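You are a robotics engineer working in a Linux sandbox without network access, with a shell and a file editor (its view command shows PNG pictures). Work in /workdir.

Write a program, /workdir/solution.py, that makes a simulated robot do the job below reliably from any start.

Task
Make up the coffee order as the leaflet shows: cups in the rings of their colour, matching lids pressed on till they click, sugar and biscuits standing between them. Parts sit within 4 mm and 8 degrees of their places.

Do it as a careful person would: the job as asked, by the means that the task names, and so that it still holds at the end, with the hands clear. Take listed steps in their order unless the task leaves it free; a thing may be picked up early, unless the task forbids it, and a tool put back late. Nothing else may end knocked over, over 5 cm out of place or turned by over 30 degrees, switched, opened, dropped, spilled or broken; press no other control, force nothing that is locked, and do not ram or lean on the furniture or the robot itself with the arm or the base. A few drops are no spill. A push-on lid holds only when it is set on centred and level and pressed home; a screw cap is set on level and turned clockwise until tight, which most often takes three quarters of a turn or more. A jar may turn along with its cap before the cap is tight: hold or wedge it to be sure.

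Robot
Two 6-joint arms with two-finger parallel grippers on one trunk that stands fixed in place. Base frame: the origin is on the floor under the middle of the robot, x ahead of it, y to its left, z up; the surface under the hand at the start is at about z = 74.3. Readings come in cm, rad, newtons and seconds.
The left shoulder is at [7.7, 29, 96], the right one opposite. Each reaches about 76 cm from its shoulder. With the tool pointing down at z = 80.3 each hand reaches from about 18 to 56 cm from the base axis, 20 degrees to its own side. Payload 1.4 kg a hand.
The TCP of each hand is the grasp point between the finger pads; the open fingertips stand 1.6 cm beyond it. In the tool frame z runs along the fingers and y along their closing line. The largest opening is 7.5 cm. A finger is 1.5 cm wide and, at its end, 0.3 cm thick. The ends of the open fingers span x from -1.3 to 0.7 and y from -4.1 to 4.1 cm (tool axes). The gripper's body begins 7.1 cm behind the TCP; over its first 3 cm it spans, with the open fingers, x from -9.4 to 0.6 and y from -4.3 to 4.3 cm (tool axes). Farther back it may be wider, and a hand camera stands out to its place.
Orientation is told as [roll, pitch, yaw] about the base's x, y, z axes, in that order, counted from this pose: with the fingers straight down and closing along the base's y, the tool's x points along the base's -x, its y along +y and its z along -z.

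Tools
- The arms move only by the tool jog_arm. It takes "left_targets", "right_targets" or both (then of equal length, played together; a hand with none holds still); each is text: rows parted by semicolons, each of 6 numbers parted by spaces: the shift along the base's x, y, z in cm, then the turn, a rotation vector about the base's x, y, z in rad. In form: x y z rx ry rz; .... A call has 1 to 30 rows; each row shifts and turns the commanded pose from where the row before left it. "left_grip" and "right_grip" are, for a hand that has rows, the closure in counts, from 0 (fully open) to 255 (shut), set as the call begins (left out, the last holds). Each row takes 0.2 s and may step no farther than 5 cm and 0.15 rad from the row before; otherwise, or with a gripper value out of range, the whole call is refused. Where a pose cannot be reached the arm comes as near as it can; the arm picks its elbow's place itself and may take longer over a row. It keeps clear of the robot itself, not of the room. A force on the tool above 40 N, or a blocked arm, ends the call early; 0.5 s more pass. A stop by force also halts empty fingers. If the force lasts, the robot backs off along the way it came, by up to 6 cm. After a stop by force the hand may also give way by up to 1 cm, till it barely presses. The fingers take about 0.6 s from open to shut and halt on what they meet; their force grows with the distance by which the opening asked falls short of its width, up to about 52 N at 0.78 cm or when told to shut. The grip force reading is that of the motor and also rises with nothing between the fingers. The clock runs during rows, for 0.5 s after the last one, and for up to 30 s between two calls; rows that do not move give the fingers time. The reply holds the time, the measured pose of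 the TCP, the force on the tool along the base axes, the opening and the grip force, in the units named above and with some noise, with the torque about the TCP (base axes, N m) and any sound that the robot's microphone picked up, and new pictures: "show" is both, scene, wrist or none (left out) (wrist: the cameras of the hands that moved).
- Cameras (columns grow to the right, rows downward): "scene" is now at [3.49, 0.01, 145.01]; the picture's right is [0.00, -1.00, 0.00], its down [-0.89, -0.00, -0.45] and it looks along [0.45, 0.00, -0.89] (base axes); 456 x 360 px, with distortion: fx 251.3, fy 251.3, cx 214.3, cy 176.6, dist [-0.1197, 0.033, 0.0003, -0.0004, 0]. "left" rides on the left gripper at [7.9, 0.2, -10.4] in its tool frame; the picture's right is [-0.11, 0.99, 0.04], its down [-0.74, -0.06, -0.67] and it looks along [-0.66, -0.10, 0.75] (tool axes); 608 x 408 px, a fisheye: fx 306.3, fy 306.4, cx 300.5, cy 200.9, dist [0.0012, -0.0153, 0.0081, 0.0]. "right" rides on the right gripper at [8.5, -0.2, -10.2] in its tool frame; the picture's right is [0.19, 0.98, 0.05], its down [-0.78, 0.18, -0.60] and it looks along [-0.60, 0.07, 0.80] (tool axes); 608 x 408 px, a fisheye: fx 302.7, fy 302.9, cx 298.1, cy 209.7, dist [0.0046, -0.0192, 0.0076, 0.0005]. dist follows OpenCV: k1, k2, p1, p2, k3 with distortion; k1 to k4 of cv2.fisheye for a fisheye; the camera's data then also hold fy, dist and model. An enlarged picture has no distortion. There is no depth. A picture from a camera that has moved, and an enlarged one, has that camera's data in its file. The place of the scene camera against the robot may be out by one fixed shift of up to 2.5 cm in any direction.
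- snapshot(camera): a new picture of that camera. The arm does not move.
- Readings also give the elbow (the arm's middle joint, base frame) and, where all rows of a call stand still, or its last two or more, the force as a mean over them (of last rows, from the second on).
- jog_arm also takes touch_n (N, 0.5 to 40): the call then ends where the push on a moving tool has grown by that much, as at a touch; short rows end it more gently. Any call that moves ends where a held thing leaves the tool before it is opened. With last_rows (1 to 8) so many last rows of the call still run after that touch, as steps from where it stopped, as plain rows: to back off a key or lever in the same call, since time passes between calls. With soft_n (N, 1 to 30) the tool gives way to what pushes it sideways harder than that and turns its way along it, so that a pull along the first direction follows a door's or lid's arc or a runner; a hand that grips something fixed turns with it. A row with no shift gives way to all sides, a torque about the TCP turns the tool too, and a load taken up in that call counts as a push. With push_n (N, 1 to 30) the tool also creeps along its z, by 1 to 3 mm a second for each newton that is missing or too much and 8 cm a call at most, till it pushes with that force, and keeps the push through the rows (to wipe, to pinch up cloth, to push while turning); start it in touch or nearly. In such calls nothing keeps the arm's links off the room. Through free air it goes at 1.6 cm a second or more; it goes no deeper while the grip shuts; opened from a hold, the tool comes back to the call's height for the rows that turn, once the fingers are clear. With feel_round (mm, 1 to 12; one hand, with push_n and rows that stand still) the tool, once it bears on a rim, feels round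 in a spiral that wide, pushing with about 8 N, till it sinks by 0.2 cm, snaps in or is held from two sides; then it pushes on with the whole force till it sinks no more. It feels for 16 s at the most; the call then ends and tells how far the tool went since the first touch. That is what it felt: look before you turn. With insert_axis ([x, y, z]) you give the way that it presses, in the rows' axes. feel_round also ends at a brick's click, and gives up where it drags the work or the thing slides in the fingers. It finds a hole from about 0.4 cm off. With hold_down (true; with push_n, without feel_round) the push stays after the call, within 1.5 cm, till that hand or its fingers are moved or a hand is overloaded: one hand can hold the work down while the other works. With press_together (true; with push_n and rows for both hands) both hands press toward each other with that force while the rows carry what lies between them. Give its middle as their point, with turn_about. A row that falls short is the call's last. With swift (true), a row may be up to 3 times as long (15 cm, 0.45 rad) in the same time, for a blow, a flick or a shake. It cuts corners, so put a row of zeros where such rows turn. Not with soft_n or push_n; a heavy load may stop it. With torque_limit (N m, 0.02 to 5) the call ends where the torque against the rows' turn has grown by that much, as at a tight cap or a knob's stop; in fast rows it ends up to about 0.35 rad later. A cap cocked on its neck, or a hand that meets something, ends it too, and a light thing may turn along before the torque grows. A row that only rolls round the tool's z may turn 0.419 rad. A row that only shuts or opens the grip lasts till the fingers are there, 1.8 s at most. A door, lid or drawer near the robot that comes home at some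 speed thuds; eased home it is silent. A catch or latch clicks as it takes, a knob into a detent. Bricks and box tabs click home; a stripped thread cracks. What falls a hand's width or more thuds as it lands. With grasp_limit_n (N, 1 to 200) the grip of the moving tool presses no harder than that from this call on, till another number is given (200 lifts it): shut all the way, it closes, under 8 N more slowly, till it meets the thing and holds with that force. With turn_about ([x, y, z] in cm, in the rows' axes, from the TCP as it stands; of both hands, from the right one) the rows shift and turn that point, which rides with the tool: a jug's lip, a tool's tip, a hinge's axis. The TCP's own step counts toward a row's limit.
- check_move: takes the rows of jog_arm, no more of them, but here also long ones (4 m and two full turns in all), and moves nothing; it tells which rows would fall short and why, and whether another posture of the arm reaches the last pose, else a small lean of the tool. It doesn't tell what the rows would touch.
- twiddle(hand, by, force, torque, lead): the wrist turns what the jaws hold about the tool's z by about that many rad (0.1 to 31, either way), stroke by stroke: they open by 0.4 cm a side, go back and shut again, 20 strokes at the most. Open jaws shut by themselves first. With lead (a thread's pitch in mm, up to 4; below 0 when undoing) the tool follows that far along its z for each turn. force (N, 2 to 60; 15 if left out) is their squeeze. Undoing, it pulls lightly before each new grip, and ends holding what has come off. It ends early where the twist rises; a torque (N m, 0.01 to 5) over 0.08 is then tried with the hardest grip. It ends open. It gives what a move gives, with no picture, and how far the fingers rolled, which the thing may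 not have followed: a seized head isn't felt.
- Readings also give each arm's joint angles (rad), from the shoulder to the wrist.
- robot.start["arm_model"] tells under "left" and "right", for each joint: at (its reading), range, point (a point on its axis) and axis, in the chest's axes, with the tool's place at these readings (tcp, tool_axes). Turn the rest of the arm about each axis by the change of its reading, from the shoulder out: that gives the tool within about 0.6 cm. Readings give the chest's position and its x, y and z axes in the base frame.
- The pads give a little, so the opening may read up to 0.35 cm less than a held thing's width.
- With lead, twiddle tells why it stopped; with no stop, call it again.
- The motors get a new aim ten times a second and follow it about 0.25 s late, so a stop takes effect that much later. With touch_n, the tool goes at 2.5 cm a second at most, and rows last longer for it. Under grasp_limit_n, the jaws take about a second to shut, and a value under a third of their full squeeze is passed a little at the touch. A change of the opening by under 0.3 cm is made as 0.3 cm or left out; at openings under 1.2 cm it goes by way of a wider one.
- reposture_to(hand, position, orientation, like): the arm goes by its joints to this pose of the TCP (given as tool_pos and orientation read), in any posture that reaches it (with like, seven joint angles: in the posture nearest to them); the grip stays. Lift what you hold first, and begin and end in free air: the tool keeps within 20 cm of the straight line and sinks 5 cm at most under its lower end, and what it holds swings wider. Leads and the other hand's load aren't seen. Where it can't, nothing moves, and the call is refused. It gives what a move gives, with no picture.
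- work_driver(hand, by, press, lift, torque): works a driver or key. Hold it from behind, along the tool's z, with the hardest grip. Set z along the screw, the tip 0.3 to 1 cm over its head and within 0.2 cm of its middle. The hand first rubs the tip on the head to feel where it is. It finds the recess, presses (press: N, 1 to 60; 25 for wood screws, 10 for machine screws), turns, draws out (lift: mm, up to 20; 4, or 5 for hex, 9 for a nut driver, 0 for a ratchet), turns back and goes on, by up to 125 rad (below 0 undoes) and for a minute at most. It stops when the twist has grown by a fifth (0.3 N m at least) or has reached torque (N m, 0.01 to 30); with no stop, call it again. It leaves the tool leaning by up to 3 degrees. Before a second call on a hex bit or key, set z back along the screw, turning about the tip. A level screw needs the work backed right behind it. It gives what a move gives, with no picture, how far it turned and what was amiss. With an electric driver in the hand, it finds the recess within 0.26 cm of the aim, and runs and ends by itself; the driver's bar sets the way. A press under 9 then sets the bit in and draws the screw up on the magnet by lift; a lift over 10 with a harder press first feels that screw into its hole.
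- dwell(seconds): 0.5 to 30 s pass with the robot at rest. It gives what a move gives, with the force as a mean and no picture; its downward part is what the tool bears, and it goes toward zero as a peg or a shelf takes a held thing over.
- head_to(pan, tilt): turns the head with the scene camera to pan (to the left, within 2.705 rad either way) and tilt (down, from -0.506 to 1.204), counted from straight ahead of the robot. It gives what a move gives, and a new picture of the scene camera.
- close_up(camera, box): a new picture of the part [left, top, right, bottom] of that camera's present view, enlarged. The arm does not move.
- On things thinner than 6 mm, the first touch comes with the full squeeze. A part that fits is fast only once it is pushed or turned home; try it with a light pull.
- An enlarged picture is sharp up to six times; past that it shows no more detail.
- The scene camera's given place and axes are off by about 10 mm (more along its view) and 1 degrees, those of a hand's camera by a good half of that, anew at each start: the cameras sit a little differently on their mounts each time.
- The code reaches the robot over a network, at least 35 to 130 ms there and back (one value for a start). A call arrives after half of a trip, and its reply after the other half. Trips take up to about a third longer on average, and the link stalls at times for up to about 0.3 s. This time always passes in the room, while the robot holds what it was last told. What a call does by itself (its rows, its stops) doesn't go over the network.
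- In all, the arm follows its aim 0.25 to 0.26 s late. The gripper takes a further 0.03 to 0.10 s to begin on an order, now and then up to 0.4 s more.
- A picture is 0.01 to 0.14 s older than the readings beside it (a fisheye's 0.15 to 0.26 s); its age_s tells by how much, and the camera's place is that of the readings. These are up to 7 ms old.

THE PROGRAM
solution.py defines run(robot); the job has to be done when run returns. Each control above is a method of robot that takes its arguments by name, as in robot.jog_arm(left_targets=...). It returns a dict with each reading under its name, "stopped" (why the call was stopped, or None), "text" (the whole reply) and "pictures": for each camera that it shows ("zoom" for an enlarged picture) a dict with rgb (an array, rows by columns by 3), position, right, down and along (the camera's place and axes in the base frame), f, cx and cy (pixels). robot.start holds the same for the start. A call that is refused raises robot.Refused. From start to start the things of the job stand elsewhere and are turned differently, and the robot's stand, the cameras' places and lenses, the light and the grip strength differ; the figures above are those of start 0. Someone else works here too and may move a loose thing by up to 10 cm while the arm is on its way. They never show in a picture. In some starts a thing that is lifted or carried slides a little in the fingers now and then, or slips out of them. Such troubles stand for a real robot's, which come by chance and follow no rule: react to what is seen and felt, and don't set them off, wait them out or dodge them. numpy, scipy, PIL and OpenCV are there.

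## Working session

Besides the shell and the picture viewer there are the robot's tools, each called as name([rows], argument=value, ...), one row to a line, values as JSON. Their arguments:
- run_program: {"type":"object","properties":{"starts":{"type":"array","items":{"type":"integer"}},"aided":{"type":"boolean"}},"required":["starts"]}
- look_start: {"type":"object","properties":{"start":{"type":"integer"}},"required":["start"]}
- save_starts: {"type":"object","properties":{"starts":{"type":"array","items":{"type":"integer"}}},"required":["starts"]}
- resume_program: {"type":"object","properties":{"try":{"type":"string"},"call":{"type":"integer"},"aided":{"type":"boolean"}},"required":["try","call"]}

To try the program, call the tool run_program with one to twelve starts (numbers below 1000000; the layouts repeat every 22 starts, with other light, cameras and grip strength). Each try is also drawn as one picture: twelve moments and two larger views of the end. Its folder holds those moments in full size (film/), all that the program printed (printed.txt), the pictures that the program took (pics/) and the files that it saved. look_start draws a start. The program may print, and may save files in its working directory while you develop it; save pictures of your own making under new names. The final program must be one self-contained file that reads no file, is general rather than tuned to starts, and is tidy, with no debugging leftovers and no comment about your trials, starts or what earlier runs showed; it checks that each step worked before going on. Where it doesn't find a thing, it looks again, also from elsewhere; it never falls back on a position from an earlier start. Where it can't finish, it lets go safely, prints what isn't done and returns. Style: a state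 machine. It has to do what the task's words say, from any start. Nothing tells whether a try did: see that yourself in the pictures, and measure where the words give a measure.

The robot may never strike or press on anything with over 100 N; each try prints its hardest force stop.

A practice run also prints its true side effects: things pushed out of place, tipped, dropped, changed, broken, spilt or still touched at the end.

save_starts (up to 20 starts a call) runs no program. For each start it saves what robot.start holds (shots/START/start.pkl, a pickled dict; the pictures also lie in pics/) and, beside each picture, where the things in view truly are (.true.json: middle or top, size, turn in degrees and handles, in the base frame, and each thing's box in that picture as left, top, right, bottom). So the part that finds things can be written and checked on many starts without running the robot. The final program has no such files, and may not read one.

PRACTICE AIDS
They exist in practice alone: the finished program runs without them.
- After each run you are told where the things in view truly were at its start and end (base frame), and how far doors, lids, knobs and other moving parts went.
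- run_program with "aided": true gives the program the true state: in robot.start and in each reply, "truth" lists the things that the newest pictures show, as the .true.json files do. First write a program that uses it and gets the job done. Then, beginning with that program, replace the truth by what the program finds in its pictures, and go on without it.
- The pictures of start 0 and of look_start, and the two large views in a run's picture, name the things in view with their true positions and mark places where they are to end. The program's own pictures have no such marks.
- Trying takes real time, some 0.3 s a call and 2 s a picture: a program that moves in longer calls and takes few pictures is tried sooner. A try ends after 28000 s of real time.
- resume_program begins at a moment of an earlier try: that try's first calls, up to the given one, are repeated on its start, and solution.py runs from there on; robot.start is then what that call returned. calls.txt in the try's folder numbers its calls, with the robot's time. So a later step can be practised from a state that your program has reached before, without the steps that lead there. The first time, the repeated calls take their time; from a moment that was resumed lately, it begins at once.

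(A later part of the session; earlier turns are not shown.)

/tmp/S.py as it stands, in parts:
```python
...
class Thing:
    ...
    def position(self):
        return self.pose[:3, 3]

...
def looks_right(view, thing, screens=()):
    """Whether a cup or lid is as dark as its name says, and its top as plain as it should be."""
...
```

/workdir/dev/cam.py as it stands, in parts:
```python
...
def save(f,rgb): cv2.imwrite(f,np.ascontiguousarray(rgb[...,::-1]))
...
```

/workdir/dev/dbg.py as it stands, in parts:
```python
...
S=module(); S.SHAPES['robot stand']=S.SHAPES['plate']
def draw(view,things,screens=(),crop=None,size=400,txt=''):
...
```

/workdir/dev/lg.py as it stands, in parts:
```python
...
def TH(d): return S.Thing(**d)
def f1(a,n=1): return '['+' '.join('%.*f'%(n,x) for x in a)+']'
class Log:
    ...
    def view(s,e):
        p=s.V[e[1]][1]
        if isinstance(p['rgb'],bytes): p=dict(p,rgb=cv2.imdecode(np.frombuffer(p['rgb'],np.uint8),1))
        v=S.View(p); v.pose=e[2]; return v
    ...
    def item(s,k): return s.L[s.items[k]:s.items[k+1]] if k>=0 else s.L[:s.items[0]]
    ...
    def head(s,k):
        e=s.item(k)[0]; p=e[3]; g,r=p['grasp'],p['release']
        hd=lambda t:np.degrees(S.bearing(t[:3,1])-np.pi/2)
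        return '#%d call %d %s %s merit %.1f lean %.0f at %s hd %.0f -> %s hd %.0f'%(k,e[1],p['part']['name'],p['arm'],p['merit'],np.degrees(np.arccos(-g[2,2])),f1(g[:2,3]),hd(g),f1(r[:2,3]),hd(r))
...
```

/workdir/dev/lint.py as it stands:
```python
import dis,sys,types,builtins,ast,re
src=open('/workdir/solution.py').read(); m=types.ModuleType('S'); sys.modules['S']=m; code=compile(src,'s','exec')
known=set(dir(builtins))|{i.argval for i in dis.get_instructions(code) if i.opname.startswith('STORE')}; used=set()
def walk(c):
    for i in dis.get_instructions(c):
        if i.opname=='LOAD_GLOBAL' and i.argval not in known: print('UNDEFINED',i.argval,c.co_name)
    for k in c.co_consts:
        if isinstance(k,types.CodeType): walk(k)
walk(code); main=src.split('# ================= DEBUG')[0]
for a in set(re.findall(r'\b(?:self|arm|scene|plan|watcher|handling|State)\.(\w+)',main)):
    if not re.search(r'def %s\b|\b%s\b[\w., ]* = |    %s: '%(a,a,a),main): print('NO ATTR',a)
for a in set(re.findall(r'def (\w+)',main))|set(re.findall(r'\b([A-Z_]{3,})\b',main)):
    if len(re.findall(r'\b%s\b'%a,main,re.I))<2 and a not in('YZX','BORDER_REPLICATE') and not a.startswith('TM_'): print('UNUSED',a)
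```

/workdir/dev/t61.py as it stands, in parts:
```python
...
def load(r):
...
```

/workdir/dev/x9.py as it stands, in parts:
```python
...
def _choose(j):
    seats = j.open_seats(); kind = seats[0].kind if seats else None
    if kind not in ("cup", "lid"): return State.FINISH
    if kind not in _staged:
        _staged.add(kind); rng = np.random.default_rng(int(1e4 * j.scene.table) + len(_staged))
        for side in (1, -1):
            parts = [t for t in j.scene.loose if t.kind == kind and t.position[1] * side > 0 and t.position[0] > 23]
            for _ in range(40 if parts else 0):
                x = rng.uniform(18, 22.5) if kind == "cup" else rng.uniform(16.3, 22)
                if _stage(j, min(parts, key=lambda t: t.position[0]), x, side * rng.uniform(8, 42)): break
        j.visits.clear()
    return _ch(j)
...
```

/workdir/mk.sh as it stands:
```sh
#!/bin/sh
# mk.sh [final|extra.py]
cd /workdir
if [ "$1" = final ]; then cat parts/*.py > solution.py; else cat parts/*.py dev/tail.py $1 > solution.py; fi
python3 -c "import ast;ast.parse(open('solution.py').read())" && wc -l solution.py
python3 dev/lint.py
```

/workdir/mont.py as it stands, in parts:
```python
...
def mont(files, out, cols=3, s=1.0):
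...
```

View /workdir/runs/038_start443/film.png

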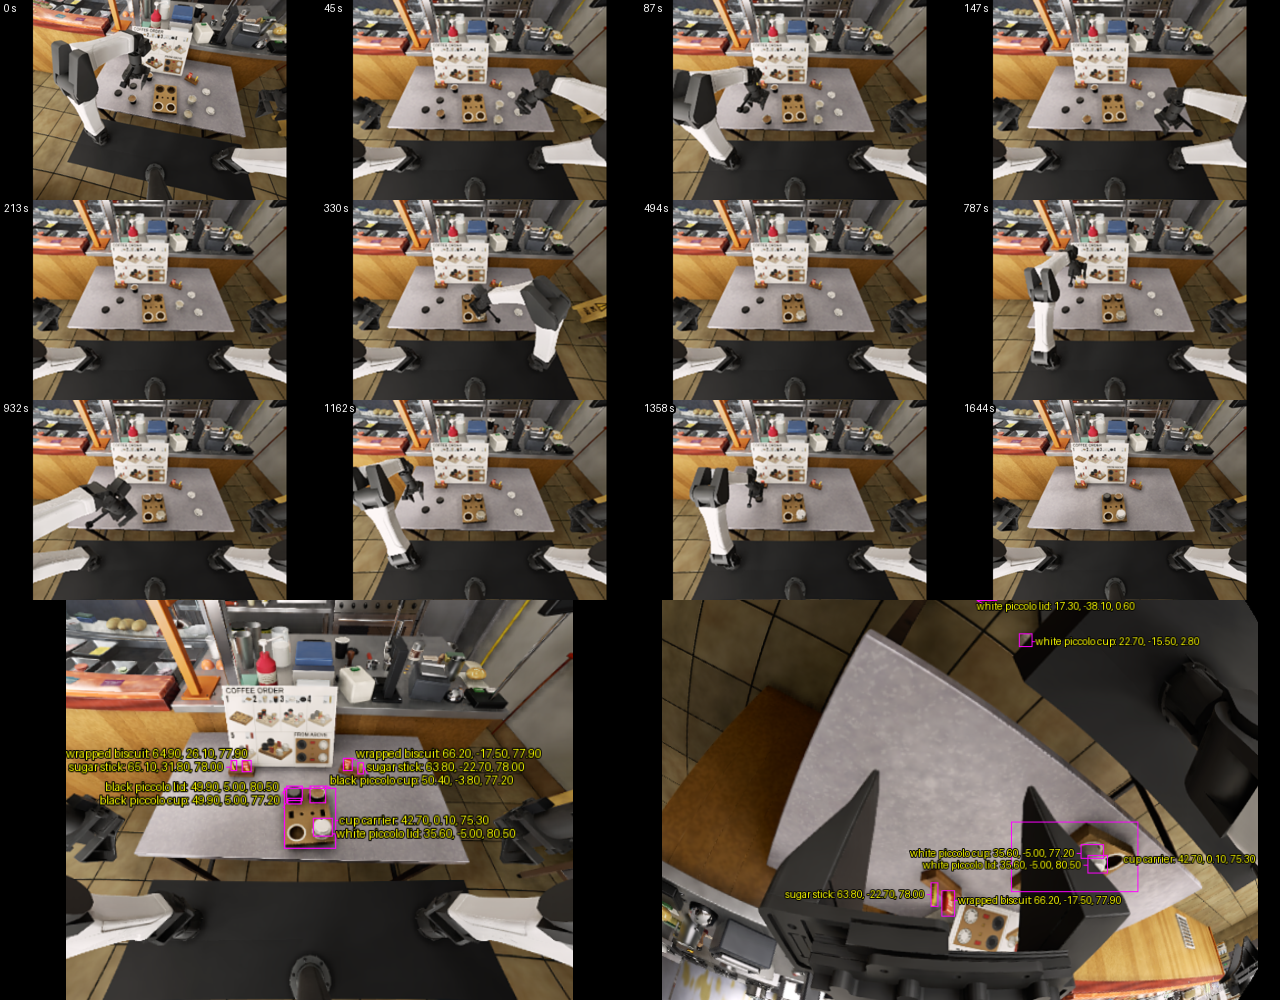

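```bash
cd /workdir/dev && export OMP_NUM_THREADS=1 && python - <<'E'
import json,glob
from PIL import Image
ims=[]
for n in range(22):
    f=glob.glob(f'/workdir/shots/{n}/pics/000_scene.true.json')
    if not f: print(n,'-'); continue
    T=json.load(open(f[0])); T=T if isinstance(T,list) else T.get('things',T)
    xs=[t['centre'][0] for t in T if 'piccolo' in t['name']]; c=[t['centre'][0] for t in T if 'carrier' in t['name']]
    print(n,min(xs),c)
    ims.append(Image.open(f[0].replace('.true.json','.png')).resize((228,180)))
m=Image.new('RGB',(228*6,180*4))
for i,a in enumerate(ims): m.paste(a,(i%6*228,i//6*180))
m.save('../v/a.png')
E
```

```text
0 25.1 [36.4]
1 32.0 [46.8]
2 30.7 [41.7]
3 31.6 [42.6]
4 23.8 [33.3]
5 28.5 [46.0]
6 29.6 [49.8]
7 21.8 [33.3]
8 27.4 [39.1]
9 26.6 [37.1]
10 -
11 -
12 -
13 -
14 -
15 -
16 -
17 -
18 -
19 -
20 -
21 -
```

View /workdir/v/a.png

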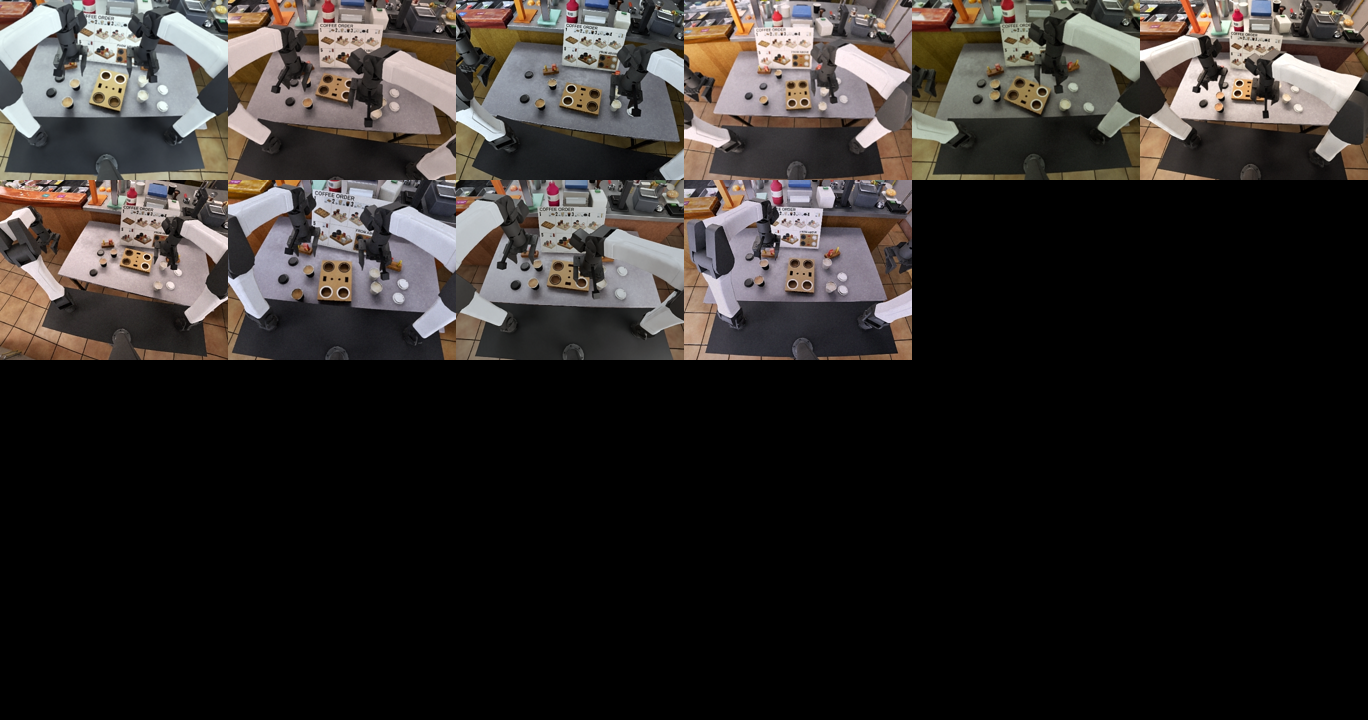

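```bash
cd /workdir && sed -i 's/rng.uniform(18, 22.5) if kind == "cup" else rng.uniform(16.3, 22)/rng.uniform(17.6, 19.8) if kind == "cup" else rng.uniform(16.0, 18.6)/' dev/x9.py && ./mk.sh dev/x9.py
```

```text
2349 solution.py
NO ATTR mean
UNUSED MORPH_CLOSE
UNUSED INTER_LINEAR
UNUSED ZYZ
UNUSED MORPH_OPEN
```

run_program(starts=[308,312,315,447,4,7], aided=true)

```text
start 308: the program ran to its end; ended at 1179 s after 654 calls; force stops 0; side effects: none; picture: runs/039_start308/film.png
truly, at the start (base frame, cm): cup carrier middle [36.4, -2.5, 75.8], turned -16.0 degrees; black piccolo cup middle [26.2, 21.5, 77.4], turned -111.0 degrees; black piccolo cup middle [38.2, 18.6, 77.4], turned -131.0 degrees; white piccolo cup middle [30.1, -21.4, 77.4], turned -76.0 degrees; white piccolo cup middle [40.7, -23.2, 77.4], turned -111.0 degrees; wrapped biscuit middle [55.5, 23.0, 78.6], turned 103.0 degrees; sugar stick middle [54.1, 29.0, 78.7]; wrapped biscuit middle [54.0, -27.8, 78.6], turned 73.0 degrees; sugar stick middle [53.1, -33.9, 78.7]; black piccolo lid middle [34.5, 34.2, 75.1], turned -78.0 degrees; black piccolo lid middle [45.3, 30.6, 75.1], turned -50.0 degrees; white piccolo lid middle [25.1, -34.5, 75.1], turned -20.0 degrees; white piccolo lid middle [36.5, -37.2, 75.1], turned 7.0 degrees; sugar caddy middle [53.6, -30.7, 75.6], turned -99.0 degrees; leaflet middle [67.3, -2.8, 87.7], turned -99.0 degrees; sugar caddy middle [54.8, 25.8, 75.6], turned -77.0 degrees
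truly, at the end (base frame, cm): cup carrier middle [36.6, -2.5, 75.8], turned -16.0 degrees; black piccolo cup middle [27.7, -4.8, 77.9], turned -174.0 degrees; black piccolo cup middle [30.2, 4.0, 77.9], turned -179.0 degrees; white piccolo cup middle [45.5, -0.1, 77.9], turned -54.0 degrees; white piccolo cup middle [43.1, -9.2, 77.9], turned -89.0 degrees; wrapped biscuit middle [55.5, 23.0, 78.6], turned 103.0 degrees; sugar stick middle [54.1, 29.0, 78.7]; wrapped biscuit middle [54.0, -27.8, 78.6], turned 73.0 degrees; sugar stick middle [53.1, -33.9, 78.7]; black piccolo lid middle [27.7, -4.8, 81.3], turned -32.0 degrees; black piccolo lid middle [30.2, 4.0, 81.3], turned -104.0 degrees; white piccolo lid middle [45.5, -0.1, 81.3], turned -70.0 degrees; white piccolo lid middle [43.1, -9.2, 81.3], turned 49.0 degrees; sugar caddy middle [53.6, -30.7, 75.6], turned -99.0 degrees
staged black cup 19.6 37.8; staged white cup 18.1 -17.9; staged black lid 18.1 15.5; staged white lid 16.8 -33.9; Not done: sugar stick, sugar stick, biscuit, biscuit
calls 654 views 208 real 1692 cpu 183

start 312: the program ran to its end; ended at 1392 s after 771 calls; force stops 1, the hardest at 40 N; side effects: none; picture: runs/039_start312/film.png
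truly, at the start (base frame, cm): cup carrier middle [33.3, 2.5, 75.9], turned -115.0 degrees; black piccolo cup middle [31.3, 21.9, 77.5], turned -101.0 degrees; black piccolo cup middle [39.0, 22.6, 77.5], turned -105.0 degrees; white piccolo cup middle [24.7, -18.9, 77.5], turned 180.0 degrees; white piccolo cup middle [49.6, -16.5, 77.5], turned -111.0 degrees; wrapped biscuit middle [52.6, 22.5, 78.6], turned 108.0 degrees; sugar stick middle [50.6, 28.1, 78.7]; wrapped biscuit middle [52.8, -26.4, 78.6], turned 111.0 degrees; sugar stick middle [54.8, -31.9, 78.7]; black piccolo lid middle [31.3, 34.6, 75.2], turned -51.0 degrees; black piccolo lid middle [42.8, 34.0, 75.2], turned -155.0 degrees; white piccolo lid middle [23.8, -35.2, 75.2], turned 24.0 degrees; white piccolo lid middle [38.3, -27.7, 75.2], turned -6.0 degrees; sugar caddy middle [53.8, -29.0, 75.7], turned -69.0 degrees; leaflet middle [66.1, -1.1, 86.8], turned -88.0 degrees; sugar caddy middle [51.7, 25.1, 75.7], turned -70.0 degrees
truly, at the end (base frame, cm): cup carrier middle [34.9, 2.4, 75.9], turned -120.0 degrees; black piccolo cup middle [34.6, 11.5, 77.9], turned -121.0 degrees; black piccolo cup middle [42.8, 6.8, 77.9], turned -132.0 degrees; white piccolo cup middle [27.0, -2.0, 77.9], turned -143.0 degrees; white piccolo cup middle [35.1, -6.5, 77.9], turned -97.0 degrees; wrapped biscuit middle [52.6, 22.5, 78.6], turned 108.0 degrees; sugar stick middle [50.6, 28.1, 78.7]; wrapped biscuit middle [54.7, -25.6, 78.6], turned 108.0 degrees; sugar stick middle [55.9, -31.4, 78.7]; black piccolo lid middle [34.6, 11.5, 81.3], turned -52.0 degrees; black piccolo lid middle [42.8, 6.8, 81.3], turned 158.0 degrees; white piccolo lid middle [27.0, -2.0, 81.3], turned 41.0 degrees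; white piccolo lid middle [35.1, -6.5, 81.3], turned 21.0 degrees
staged black cup 18.4 38.3; staged white cup 19.2 -18.1; staged black lid 16.7 17.2; Not done: sugar stick, sugar stick, biscuit, biscuit
calls 771 views 253 real 2012 cpu 245

start 315: the program ran to its end; ended at 1459 s after 702 calls; force stops 0; side effects: order lid on the floor; picture: runs/039_start315/film.png
truly, at the start (base frame, cm): cup carrier middle [33.3, 4.8, 75.2], turned -177.0 degrees; black piccolo cup middle [21.8, 23.5, 76.8], turned -96.0 degrees; black piccolo cup middle [36.4, 20.4, 76.8], turned -83.0 degrees; white piccolo cup middle [29.4, -17.5, 76.8], turned -80.0 degrees; white piccolo cup middle [37.9, -16.8, 76.8], turned -120.0 degrees; wrapped biscuit middle [52.6, 25.4, 77.9], turned 76.0 degrees; sugar stick middle [54.1, 31.2, 78.0]; wrapped biscuit middle [47.4, -26.0, 77.9], turned 75.0 degrees; sugar stick middle [45.9, -31.8, 78.0]; black piccolo lid middle [31.6, 36.1, 74.5], turned -142.0 degrees; black piccolo lid middle [44.2, 33.3, 74.5], turned -65.0 degrees; white piccolo lid middle [25.9, -31.3, 74.5], turned -13.0 degrees; white piccolo lid middle [34.9, -34.8, 74.5], turned 41.0 degrees; sugar caddy middle [53.3, 28.1, 75.0], turned -104.0 degrees; sugar caddy middle [46.7, -28.7, 75.0], turned -105.0 degrees; leaflet middle [66.2, 0.4, 87.9], turned -100.0 degrees
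truly, at the end (base frame, cm): cup carrier middle [33.4, 4.9, 75.1], turned -178.0 degrees; black piccolo cup middle [41.3, 0.6, 77.2], turned 167.0 degrees; black piccolo cup middle [41.2, 9.6, 77.1], turned -113.0 degrees; white piccolo cup middle [25.8, 0.0, 77.1], turned -40.0 degrees; white piccolo cup middle [25.6, 9.3, 77.1], turned -70.0 degrees; wrapped biscuit middle [52.6, 25.4, 77.9], turned 76.0 degrees; sugar stick middle [54.1, 31.2, 78.0]; wrapped biscuit middle [47.4, -26.0, 77.9], turned 75.0 degrees; sugar stick middle [45.9, -31.8, 78.0]; black piccolo lid middle [41.2, 9.6, 80.6], turned -101.0 degrees; white piccolo lid middle [25.8, 0.0, 80.6], turned -10.0 degrees; white piccolo lid middle [25.6, 9.3, 80.6], turned 109.0 degrees; sugar caddy middle [46.7, -28.7, 75.0], turned -105.0 degrees
staged black cup 18.0 38.1; staged white cup 19.7 -22.7; staged black lid 16.2 22.1; staged white lid 16.4 -22.1; Not done: black lid, sugar stick, sugar stick, biscuit, biscuit
calls 702 views 241 real 2200 cpu 397

start 447: the program ran to its end; ended at 1385 s after 673 calls; force stops 1, the hardest at 43 N; side effects: none; picture: runs/039_start447/film.png
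truly, at the start (base frame, cm): cup carrier middle [33.3, 4.8, 75.2], turned -177.0 degrees; black piccolo cup middle [21.8, 23.5, 76.8], turned -96.0 degrees; black piccolo cup middle [36.4, 20.4, 76.8], turned -83.0 degrees; white piccolo cup middle [29.4, -17.5, 76.8], turned -80.0 degrees; white piccolo cup middle [37.9, -16.8, 76.8], turned -120.0 degrees; wrapped biscuit middle [52.6, 25.4, 77.9], turned 76.0 degrees; sugar stick middle [54.1, 31.2, 78.0]; wrapped biscuit middle [47.4, -26.0, 77.9], turned 75.0 degrees; sugar stick middle [45.9, -31.8, 78.0]; black piccolo lid middle [31.6, 36.1, 74.5], turned -142.0 degrees; black piccolo lid middle [44.2, 33.3, 74.5], turned -65.0 degrees; white piccolo lid middle [25.9, -31.3, 74.5], turned -13.0 degrees; white piccolo lid middle [34.9, -34.8, 74.5], turned 41.0 degrees; sugar caddy middle [53.3, 28.1, 75.0], turned -104.0 degrees; sugar caddy middle [46.7, -28.7, 75.0], turned -105.0 degrees; leaflet middle [66.2, 0.4, 87.9], turned -100.0 degrees
truly, at the end (base frame, cm): cup carrier middle [33.4, 4.8, 75.1], turned -178.0 degrees; black piccolo cup middle [41.3, 0.5, 77.2], turned -104.0 degrees; black piccolo cup middle [40.9, 9.7, 77.2], turned -102.0 degrees; white piccolo cup middle [25.7, -0.2, 77.1], turned -45.0 degrees; white piccolo cup middle [25.3, 9.3, 77.1], turned -74.0 degrees; wrapped biscuit middle [52.6, 25.4, 77.9], turned 76.0 degrees; sugar stick middle [54.1, 31.2, 78.0]; wrapped biscuit middle [47.7, -25.9, 77.9], turned 78.0 degrees; sugar stick middle [47.5, -31.7, 77.9]; black piccolo lid middle [25.7, -0.2, 80.6], turned 132.0 degrees; black piccolo lid middle [40.9, 9.7, 80.6], turned -9.0 degrees; white piccolo lid middle [15.4, -34.5, 74.5], turned 34.0 degrees; white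 piccolo lid middle [25.3, 9.3, 80.6], turned 106.0 degrees; sugar caddy middle [47.2, -28.6, 75.0], turned -102.0 degrees
staged black cup 19.0 39.3; staged white cup 19.4 -19.2; staged black lid 17.6 18.8; staged white lid 18.0 -34.6; Not done: black lid, sugar stick, sugar stick, biscuit, biscuit
calls 673 views 233 real 2065 cpu 363

start 4: the program ran to its end; ended at 1430 s after 722 calls; force stops 0; side effects: none; picture: runs/039_start4/film.png
truly, at the start (base frame, cm): cup carrier middle [33.3, 2.5, 75.9], turned -115.0 degrees; black piccolo cup middle [31.3, 21.9, 77.5], turned -101.0 degrees; black piccolo cup middle [39.0, 22.6, 77.5], turned -105.0 degrees; white piccolo cup middle [24.7, -18.9, 77.5], turned 180.0 degrees; white piccolo cup middle [49.6, -16.5, 77.5], turned -111.0 degrees; wrapped biscuit middle [52.6, 22.5, 78.6], turned 108.0 degrees; sugar stick middle [50.6, 28.1, 78.7]; wrapped biscuit middle [52.8, -26.4, 78.6], turned 111.0 degrees; sugar stick middle [54.8, -31.9, 78.7]; black piccolo lid middle [31.3, 34.6, 75.2], turned -51.0 degrees; black piccolo lid middle [42.8, 34.0, 75.2], turned -155.0 degrees; white piccolo lid middle [23.8, -35.2, 75.2], turned 24.0 degrees; white piccolo lid middle [38.3, -27.7, 75.2], turned -6.0 degrees; sugar caddy middle [51.7, 25.1, 75.7], turned -70.0 degrees; sugar caddy middle [53.8, -29.0, 75.7], turned -69.0 degrees; leaflet middle [66.1, -1.1, 86.8], turned -88.0 degrees
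truly, at the end (base frame, cm): cup carrier middle [33.5, 2.5, 75.9], turned -116.0 degrees; black piccolo cup middle [32.7, 11.7, 77.9], turned -135.0 degrees; black piccolo cup middle [41.1, 7.4, 77.9], turned -124.0 degrees; white piccolo cup middle [25.8, -2.6, 77.9], turned 95.0 degrees; white piccolo cup middle [34.3, -6.4, 77.9], turned -81.0 degrees; wrapped biscuit middle [52.6, 22.5, 78.6], turned 108.0 degrees; sugar stick middle [50.6, 28.1, 78.7]; wrapped biscuit middle [52.8, -26.4, 78.6], turned 111.0 degrees; sugar stick middle [54.8, -31.9, 78.7]; black piccolo lid middle [32.7, 11.7, 81.3], turned -179.0 degrees; black piccolo lid middle [41.1, 7.4, 81.3], turned 162.0 degrees; white piccolo lid middle [25.8, -2.6, 81.3], turned 41.0 degrees; white piccolo lid middle [34.3, -6.4, 81.3], turned 30.0 degrees
staged black cup 19.5 12.7; staged white cup 19.5 -11.8; staged black lid 17.4 26.8; staged white lid 18.4 -28.8; Not done: sugar stick, sugar stick, biscuit, biscuit
calls 722 views 243 real 2168 cpu 342

start 7: the program ran to its end; ended at 976 s after 570 calls; force stops 0; side effects: none; picture: runs/039_start7/film.png
truly, at the start (base frame, cm): cup carrier middle [33.3, 4.8, 75.2], turned -177.0 degrees; black piccolo cup middle [21.8, 23.5, 76.8], turned -96.0 degrees; black piccolo cup middle [36.4, 20.4, 76.8], turned -83.0 degrees; white piccolo cup middle [29.4, -17.5, 76.8], turned -80.0 degrees; white piccolo cup middle [37.9, -16.8, 76.8], turned -120.0 degrees; wrapped biscuit middle [52.6, 25.4, 77.9], turned 76.0 degrees; sugar stick middle [54.0, 31.2, 78.0]; wrapped biscuit middle [47.4, -26.0, 77.9], turned 75.0 degrees; sugar stick middle [45.9, -31.8, 78.0]; black piccolo lid middle [31.6, 36.1, 74.5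], turned -142.0 degrees; black piccolo lid middle [44.2, 33.3, 74.5], turned -65.0 degrees; white piccolo lid middle [26.0, -31.3, 74.5], turned -13.0 degrees; white piccolo lid middle [34.9, -34.8, 74.5], turned 41.0 degrees; sugar caddy middle [53.3, 28.1, 75.0], turned -104.0 degrees; sugar caddy middle [46.7, -28.7, 75.0], turned -105.0 degrees; leaflet middle [66.2, 0.4, 87.9], turned -100.0 degrees
truly, at the end (base frame, cm): cup carrier middle [33.4, 4.8, 75.1], turned -178.0 degrees; black piccolo cup middle [41.4, 0.3, 77.1], turned -115.0 degrees; black piccolo cup middle [41.1, 9.6, 77.2], turned -64.0 degrees; white piccolo cup middle [25.7, -0.3, 77.1], turned -43.0 degrees; white piccolo cup middle [25.5, 9.1, 77.2], turned -73.0 degrees; wrapped biscuit middle [52.6, 25.4, 77.9], turned 76.0 degrees; sugar stick middle [54.0, 31.2, 78.0]; wrapped biscuit middle [47.4, -26.0, 77.9], turned 75.0 degrees; sugar stick middle [45.9, -31.8, 78.0]; black piccolo lid middle [41.4, 0.3, 80.6], turned -132.0 degrees; black piccolo lid middle [41.1, 9.6, 80.6], turned -107.0 degrees; white piccolo lid middle [25.7, -0.3, 80.6], turned -8.0 degrees; white piccolo lid middle [25.5, 9.1, 80.6], turned 108.0 degrees; sugar caddy middle [46.7, -28.7, 75.0], turned -105.0 degrees
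staged black cup 18.6 40.4; staged black lid 16.1 18.7; staged white lid 16.5 -18.0; Not done: sugar stick, sugar stick, biscuit, biscuit
calls 570 views 188 real 1527 cpu 150
```

```bash
cd /workdir/dev && export OMP_NUM_THREADS=1 && python t144.py 39; python - <<'E'
from lg import *
for r in ('39:312','39:315','39:447'):
    g=Log(r); print('==',r)
    for k in range(len(g.items)-1):
        I=g.item(k); st=''.join({'approach':'a','grasp':'g','carry':'c','measure':'m','check':'C','put_back':'P','aim':'A','insert':'I','release':'R','back_off':'B','trace':'t','search':'s','comb':'o','peek':'k'}.get(e[2],'') for e in I if e[0]=='state')
        ev=[(e[1],e[4].get('heard') or str(e[4].get('stopped'))[:40]) for e in I if e[0]=='call' and (e[4].get('stopped') or e[4].get('heard') not in(None,'snap'))]
        print(g.head(k),'seat' if I[0][3]['seat'] is not None else '',st,ev or '')
E
```

```text
== 039:308
  peek c161 v58 near cup left m0.7 l6 at [19.4 37.8] moved [0.16 0.39 0.22] match 0.74 agcmAIRC  ('[0.14 0.01 0.03]', '0.97')
  peek c305 v112 near cup right m0.2 l24 at [18.0 -17.7] moved [0.20 1.04 0.00] match 0.69 agBt [(321, 'grasp', None, 'stopped in row 10 (right hand): the held thing lef')] None
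  peek c338 v122 near cup right m1.1 l15 at [22.3 -19.6] moved [-0.37 0.04 0.26] match 1.00 agcmAIRC  ('[0.33 0.00 -0.09]', '0.96')
  peek c502 v165 black lid right m1.0 l6 at [18.4 15.5] moved [-0.01 0.14 0.02] match 1.00 agcmAIRC [(517, 'grasp', None, 'None')] ('[-0.22 0.01 -0.05]', '1.00')
  peek c606 v197 white lid right m0.2 l24 at [16.5 -33.9] moved [-0.30 0.06 0.01] match 0.72 agcmAIRC  ('[-0.08 0.00 0.05]', '1.00')
== 039:312
  peek c206 v75 near cup right m1.2 l0 at [19.1 -18.1] moved [-0.51 0.06 0.18] match 0.97 agcmAIRC  ('[0.30 0.01 -0.00]', '0.97')
  peek c270 v97 near cup left m1.0 l6 at [19.3 38.5] moved [0.25 -0.03 0.18] match 0.69 agcmAIRC  ('[0.04 -0.00 -0.08]', '0.92')
  peek c501 v165 white lid right m0.0 l29 at [15.2 -22.2] moved [-0.05 -0.07 0.02] match 0.68 aB [(506, 'approach', None, 'None')] None
  peek c531 v177 white lid right m0.2 l24 at [15.2 -22.2] moved [-0.46 0.21 0.02] match 0.75 aB [(536, 'approach', None, 'None')] None
  peek c561 v189 white lid right m0.2 l24 at [15.3 -22.2] moved [-0.39 0.16 0.02] match 0.71 aB [(566, 'approach', None, 'None')] None
  peek c591 v201 white lid right m0.0 l29 at [15.2 -22.2] moved [-0.39 0.29 0.02] match 0.71 agcmAImAIPcmAIR [(602, 'grasp', None, 'None'), (609, 'aim', None, 'None'), (625, 'aim', None, 'None'), (639, 'insert', None, 'None'), (655, 'release', None, 'None')] ('[0.14 0.04 -0.77]', '0.57')
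  peek c722 v238 black lid left m0.5 l18 at [16.8 17.1] moved [0.09 0.04 0.07] match 0.89 agcmAAIRC  ('[0.04 -0.00 -0.07]', '1.00')
== 039:315
  peek c256 v94 near cup left m1.0 l6 at [19.1 38.2] moved [0.20 -0.13 0.16] match 0.76 agcmAIRC  ('[0.21 0.01 -0.02]', '0.98')
  peek c319 v116 near cup right m1.0 l6 at [19.5 -22.6] moved [-0.23 -0.04 0.10] match 0.88 agcmAIRC  ('[0.15 -0.03 -0.14]', '0.97')
  thud c397 in insert, black lid, seat False, release at [22.6 22.1] {}
  peek c540 v180 white lid right m0.5 l18 at [16.1 -22.1] moved [-0.30 -0.04 0.03] match 0.91 agcmAAIRC  ('[0.22 0.04 -0.06]', '0.92')
== 039:4
  peek c231 v82 near cup left m1.0 l0 at [19.7 12.5] moved [0.70 0.18 0.15] match 0.90 agcmAIRC  ('[0.28 -0.02 -0.06]', '0.89')
  peek c294 v104 near cup left m1.2 l0 at [20.0 -11.3] moved [0.29 0.01 0.12] match 0.91 agcmAIRC  ('[0.07 -0.06 0.21]', '1.00')
  peek c521 v172 white lid right m0.2 l24 at [18.2 -28.7] moved [-0.12 -0.00 0.07] match 0.76 agcmAIRC  ('[0.01 0.01 -0.06]', '0.97')
  peek c581 v191 black lid left m0.2 l24 at [17.5 26.7] moved [0.05 0.00 0.05] match 0.83 agBt [(589, 'grasp', None, 'None'), (591, 'back_off', None, 'None'), (598, 'trace', None, 'None'), (601, 'trace', None, 'None')] None
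  peek c677 v232 black lid left m0.2 l24 at [17.5 26.7] moved [-0.10 0.25 0.05] match 0.90 agcmAIRC  ('[-0.02 -0.01 -0.02]', '0.97')
== 039:447
  peek c205 v73 near cup right m1.2 l0 at [19.2 -19.0] moved [-0.39 -0.05 0.12] match 0.94 agcmAIRC  ('[0.16 0.00 -0.16]', '0.98')
  peek c268 v95 near cup left m1.2 l0 at [19.2 39.5] moved [0.06 -0.07 0.19] match 0.99 agcmAIRC  ('[-0.22 0.03 0.01]', '0.79')
  peek c518 v172 white lid left m0.5 l12 at [17.5 18.6] moved [-0.02 0.06 0.00] match 0.77 agcmAAIRC  ('[-0.03 0.01 -0.06]', '0.97')
== 039:7
  peek c244 v94 near cup left m0.7 l12 at [18.7 40.5] moved [0.59 -0.31 0.05] match 0.46 agcmAIRC  ('[0.14 0.07 0.37]', '0.75')
  peek c464 v158 black lid left m0.2 l24 at [16.1 18.6] moved [0.03 0.04 0.06] match 0.97 agcmAIRC  ('[-0.02 0.00 0.00]', '0.94')
  peek c525 v177 white lid right m0.5 l18 at [16.2 -18.0] moved [-0.26 0.04 0.00] match 0.85 agcmAIRC  ('[0.41 -0.01 -0.17]', '0.76')
== 39:312
#0 call 45 black cup left merit 0.7 lean 12 at [31.8 22.0] hd -9 -> [21.9 38.3] hd 0  agcmAI 
#1 call 80 white cup right merit 1.2 lean 0 at [24.8 -18.9] hd 28 -> [21.8 -18.1] hd 0  agcmAI 
#2 call 115 black cup left merit 2.0 lean 20 at [39.3 22.6] hd -10 -> [41.0 7.6] hd -32 seat agcmAIRC 
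#3 call 162 white cup right merit 2.0 lean 20 at [49.6 -16.7] hd 20 -> [34.2 -6.7] hd 40 seat agcmAIRCk 
#4 call 208 white cup right merit 1.2 lean 0 at [19.0 -18.1] hd -5 -> [26.1 -2.6] hd 64 seat agcmAIRCsk 
#5 call 272 black cup left merit 1.0 lean 6 at [19.3 38.5] hd -2 -> [32.9 11.5] hd -32 seat agcmAIRC 
#6 call 320 black lid left merit 0.5 lean 12 at [32.4 34.7] hd 8 -> [22.5 17.2] hd 0  agcmAI 
#7 call 354 white lid right merit 0.4 lean 18 at [24.5 -35.4] hd -12 -> [22.6 -22.8] hd 0  agcmAIB [(378, 'stopped in row 10 (right hand): the held')]
#8 call 385 white lid right merit 2.0 lean 20 at [38.1 -27.9] hd 7 -> [34.2 -6.8] hd 40 seat agcmAAIRC 
#9 call 438 black lid left merit 2.0 lean 20 at [43.0 33.8] hd 11 -> [41.0 7.7] hd -32 seat agcmAIRCsk 
#10 call 503 white lid right merit 0.0 lean 29 at [16.2 -22.1] hd 6 -> [27.2 -2.7] hd -8 seat aBsk 
#11 call 533 white lid right merit 0.2 lean 24 at [16.1 -22.2] hd 3 -> [27.1 -2.5] hd 4 seat aBsk 
#12 call 563 white lid right merit 0.2 lean 24 at [16.1 -22.2] hd 3 -> [27.1 -2.5] hd 4 seat aBsk 
#13 call 593 white lid right merit 0.0 lean 29 at [16.2 -22.3] hd -6 -> [27.2 -2.7] hd -8 seat agcmAImAIPcmAIR 
#14 call 659 white lid right merit 1.8 lean 15 at [30.4 -25.3] hd 33 -> [26.1 -2.7] hd 52 seat agcmAIRCsk [(670, 'stopped in row 1 (right hand): the force')]
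#15 call 724 black lid left merit 0.5 lean 18 at [17.5 17.1] hd -4 -> [33.8 11.6] hd 4 seat agcmAAIRC 
== 39:315
#0 call 46 black cup left merit 0.6 lean 12 at [36.6 20.1] hd -22 -> [21.9 38.1] hd 0  agcmAI 
#1 call 84 white cup right merit 1.0 lean 6 at [29.5 -17.7] hd 25 -> [21.8 -22.7] hd -12  agcmAI 
#2 call 119 black cup left merit 1.2 lean 0 at [22.0 23.2] hd 15 -> [41.5 0.4] hd -82 seat agcmAAIRC 
#3 call 174 white cup right merit 1.9 lean 20 at [37.8 -17.1] hd 26 -> [25.5 8.5] hd 74 seat agcmAIRC 
#4 call 218 white cup right merit 1.6 lean 10 at [24.2 -28.7] hd -26 -> [25.8 -0.5] hd 50 seat aB 
#5 call 229 white cup left merit 1.6 lean 30 at [54.9 -1.2] hd -28 -> [25.9 -0.1] hd -82 seat aBsk 
#6 call 258 black cup left merit 1.0 lean 6 at [19.0 38.2] hd -2 -> [41.1 9.5] hd -58 seat agcmAIRCsk 
#7 call 321 white cup right merit 1.0 lean 6 at [19.5 -22.6] hd -12 -> [25.9 -0.5] hd 62 seat agcmAIRC 
#8 call 365 black lid left merit 0.3 lean 18 at [32.6 35.9] hd 10 -> [22.6 22.1] hd 0  agcmAI [(397, 'thud, thud')]
#9 call 403 white lid right merit 0.5 lean 12 at [26.7 -31.4] hd -1 -> [22.5 -22.1] hd 0  agcmAI 
#10 call 437 white lid right merit 2.0 lean 20 at [34.7 -34.9] hd -6 -> [25.3 8.4] hd 62 seat agcmAIRC 
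#11 call 478 black lid left merit 2.0 lean 20 at [44.1 32.9] hd 2 -> [40.9 9.7] hd -34 seat agcmAIRCsk 
#12 call 542 white lid right merit 0.5 lean 18 at [16.8 -22.1] hd -1 -> [26.8 -0.3] hd 2 seat agcmAAIRCsoso 
== 39:447
#0 call 46 black cup left merit 1.2 lean 0 at [36.8 20.5] hd -23 -> [21.8 39.3] hd 0  agcmAI 
#1 call 80 white cup right merit 1.2 lean 0 at [29.6 -17.3] hd 28 -> [21.8 -19.2] hd 0  agcmAI 
#2 call 115 black cup left merit 1.2 lean 0 at [22.2 23.6] hd 11 -> [41.5 0.6] hd 2 seat agcmAIRC 
#3 call 160 white cup right merit 1.9 lean 20 at [37.9 -16.7] hd 26 -> [25.6 8.9] hd 74 seat agcmAIRCk 
#4 call 207 white cup right merit 1.2 lean 0 at [19.1 -19.0] hd 0 -> [26.0 -0.1] hd 62 seat agcmAIRCsk 
#5 call 270 black cup left merit 1.2 lean 0 at [19.1 39.5] hd -3 -> [41.2 9.8] hd -46 seat agcmAIRC 
#6 call 313 black lid left merit 0.7 lean 12 at [32.7 36.2] hd 16 -> [22.5 18.8] hd 0  agcmAI 
#7 call 347 white lid right merit 0.5 lean 18 at [26.9 -31.1] hd -6 -> [22.6 -34.5] hd 12  agcmAI [(368, 'stopped in row 5 (right hand): the force')]
#8 call 383 black lid left merit 2.0 lean 20 at [44.3 33.2] hd 2 -> [40.8 9.9] hd -34 seat agcBt [(398, 'stopped in row 10 (left hand): the held ')]
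#9 call 414 black lid left merit 2.0 lean 20 at [42.2 27.3] hd -9 -> [40.8 9.9] hd -34 seat agcmAIRC 
#10 call 456 white lid right merit 2.0 lean 20 at [36.1 -34.8] hd -9 -> [25.6 8.9] hd 62 seat agcmAIRCsk 
#11 call 520 white lid left merit 0.5 lean 12 at [18.0 18.7] hd 11 -> [26.3 -0.5] hd -58 seat agcmAAIRCsoso 
```

```bash
cd /workdir/dev && export OMP_NUM_THREADS=1 && cat > t145.py <<'E'
from lg import *
for r in ('39:312','39:447'):
    g=Log(r); print('==',r); last={}
    for e in g.L:
        if e[0]=='state': st=e[2]
        if e[0]=='call':
            for t in e[4].get('truth',[]):
                if t['name'] in('sugar caddy','cup carrier','wrapped biscuit'):
                    k=(t['name'],t['centre'][1]>10); p=np.array(t['centre'])
                    if k in last and S.norm(p-last[k][0])>.25: print(k,last[k],'->',p,e[1],st)
                    last[k]=(p,e[1])
g=Log('39:312')
for e in g.L:
    if e[0]=='call' and e[1] in (506,536,602,609,625,655,670): print(e[1],e[4].get('heard'),e[4]['text'][:330].replace('\n',' '))
g=Log('39:4')
for e in g.L:
    if e[0]=='call' and e[1] in (589,591,598): print(e[1],e[4].get('heard'),e[4]['text'][:330].replace('\n',' '))
E
python t145.py; python - <<'E'
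from lg import *
g=Log('39:447'); ims=[]
for e in g.item(10):
    if e[0]=='scan' and 'lid' in e[3]['name']:
        v=g.view(e); sc=[TH(t) for t in e[4]]
        for s,t in e[5]:
            t=TH(t)
            if S.norm(t.position[:2]-(17.6,18.8))<2.5 or S.norm(t.position[:2]-(15.4,-34.5))<2.5:
                ok=S.looks_right(v,t,sc); print(e[1],t.name,'%.2f'%s,f1(t.position),ok); ims.append(draw(v,[t],sc,crop=2.2,size=300,txt='v%d %s %.2f %s'%(e[1],t.name,s,ok)))
mont(ims,'/workdir/v/a.png',4)
E
```

```text
== 39:312
('wrapped biscuit', False) (array([ 53. , -26.3,  78.6]), 644) -> [ 53.5 -26.1  78.6] 645 aim
('wrapped biscuit', False) (array([ 53.6, -26. ,  78.6]), 646) -> [ 54.1 -25.9  78.6] 647 aim
('sugar caddy', False) (array([ 54. , -28.9,  75.7]), 646) -> [ 54.4 -28.8  75.7] 647 aim
('wrapped biscuit', False) (array([ 54.2, -25.8,  78.6]), 648) -> [ 54.5 -25.7  78.6] 649 insert
('cup carrier', False) (array([33.5,  2.5, 75.9]), 733) -> [34.9  2.5 75.9] 734 grasp
== 39:447
('wrapped biscuit', False) (array([ 47.4, -26. ,  77.9]), 376) -> [ 47.7 -25.9  77.9] 377 insert
('sugar caddy', False) (array([ 46.7, -28.7,  75. ]), 376) -> [ 47.2 -28.6  75. ] 377 insert
506 None t: 874.5 left_tool_pos: [19.74, 47.04, 99.65] left_orientation: [-0.054, -0.14, -0.525] left_ft_force: [-0.3, -0.5, -0.9] left_moment: [0.03, -0.01, 0.05] left_gripper_width: 7.5 left_grip_force: 0.1 left_joint angles: [-0.81, -0.145, 0.0, 1.878, 1.429, 1.422, -1.342] left_elbow: [4.71, 28.7, 122.11] right_tool_pos: [18.38, -21.
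536 None t: 950.0 left_tool_pos: [19.88, 46.75, 99.65] left_orientation: [-0.054, -0.143, -0.511] left_ft_force: [0.1, -1.6, 0.2] left_moment: [0.02, 0.0, 0.01] left_gripper_width: 7.5 left_grip_force: 0.1 left_joint angles: [-0.799, -0.15, 0.0, 1.881, 1.426, 1.419, -1.316] left_elbow: [4.6, 28.6, 122.12] right_tool_pos: [18.15, -22.11, 
602 None t: 1112.1 left_tool_pos: [20.05, 46.83, 99.51] left_orientation: [-0.053, -0.141, -0.513] left_ft_force: [-0.6, -0.6, -0.5] left_moment: [0.02, -0.01, 0.02] left_gripper_width: 7.5 left_grip_force: 0.1 left_joint angles: [-0.796, -0.147, 0.0, 1.883, 1.419, 1.421, -1.314] left_elbow: [4.7, 28.69, 122.09] right_tool_pos: [16.22, -
609 None t: 1128.0 left_tool_pos: [20.05, 46.83, 99.51] left_orientation: [-0.053, -0.141, -0.513] left_ft_force: [-0.7, -1.0, -1.7] left_moment: [0.01, -0.02, 0.01] left_gripper_width: 7.5 left_grip_force: 0.1 left_joint angles: [-0.796, -0.147, 0.0, 1.883, 1.419, 1.421, -1.314] left_elbow: [4.7, 28.69, 122.09] right_tool_pos: [27.53, -
625 None t: 1146.0 left_tool_pos: [20.05, 46.83, 99.51] left_orientation: [-0.053, -0.141, -0.513] left_ft_force: [-0.1, -1.7, -0.4] left_moment: [0.05, 0.01, -0.01] left_gripper_width: 7.5 left_grip_force: 0.1 left_joint angles: [-0.796, -0.147, 0.0, 1.883, 1.419, 1.421, -1.314] left_elbow: [4.7, 28.69, 122.09] right_tool_pos: [26.8, -2
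655 None t: 1191.6 left_tool_pos: [20.05, 46.83, 99.51] left_orientation: [-0.053, -0.141, -0.513] left_ft_force: [-0.7, -1.2, -0.8] left_moment: [0.02, -0.01, 0.01] left_gripper_width: 7.5 left_grip_force: 0.1 left_joint angles: [-0.796, -0.147, 0.0, 1.883, 1.419, 1.421, -1.314] left_elbow: [4.7, 28.69, 122.09] right_tool_pos: [31.37, -
670 None t: 1215.0 left_tool_pos: [20.06, 46.84, 99.51] left_orientation: [-0.051, -0.141, -0.513] left_ft_force: [0.9, -0.1, -0.3] left_mean force: [-0.16, -1.41, -0.76] left_moment: [-0.03, 0.01, 0.01] left_gripper_width: 7.5 left_grip_force: 0.1 left_joint angles: [-0.796, -0.147, 0.0, 1.883, 1.417, 1.422, -1.314] left_elbow: [4.7, 28
589 None t: 1043.5 left_tool_pos: [18.08, 27.35, 79.35] left_orientation: [0.016, 0.473, 0.3] left_ft_force: [0.5, -0.2, 1.2] left_moment: [-0.01, -0.02, 0.0] left_gripper_width: 6.29 left_grip_force: 0.0 left_joint angles: [-0.021, 0.426, 0.0, 2.389, 0.789, 1.461, 0.25] left_elbow: [18.9, 30.31, 120.0] left hand out of reach, approached
591 None t: 1046.3 left_tool_pos: [17.98, 27.45, 79.5] left_orientation: [0.023, 0.48, 0.306] left_ft_force: [0.5, -0.2, -1.3] left_moment: [-0.01, -0.03, 0.02] left_gripper_width: 6.99 left_grip_force: 0.0 left_joint angles: [-0.024, 0.424, 0.0, 2.388, 0.798, 1.464, 0.25] left_elbow: [18.89, 30.29, 120.1] left hand out of reach, approac
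598 None t: 1053.2 left_tool_pos: [16.28, 35.98, 94.97] left_orientation: [-0.044, -0.15, -0.911] left_ft_force: [0.7, 2.1, 1.6] left_moment: [-0.02, -0.05, -0.03] left_gripper_width: 7.51 left_grip_force: 0.1 left_joint angles: [-0.391, -0.569, 0.0, 2.332, 1.379, 1.414, -1.306] left_elbow: [-5.33, 25.29, 118.21] left hand out of reach, 
166 black lid 0.80 [17.5 18.6 73.6] False
166 white lid 0.80 [17.5 18.6 73.6] True
```

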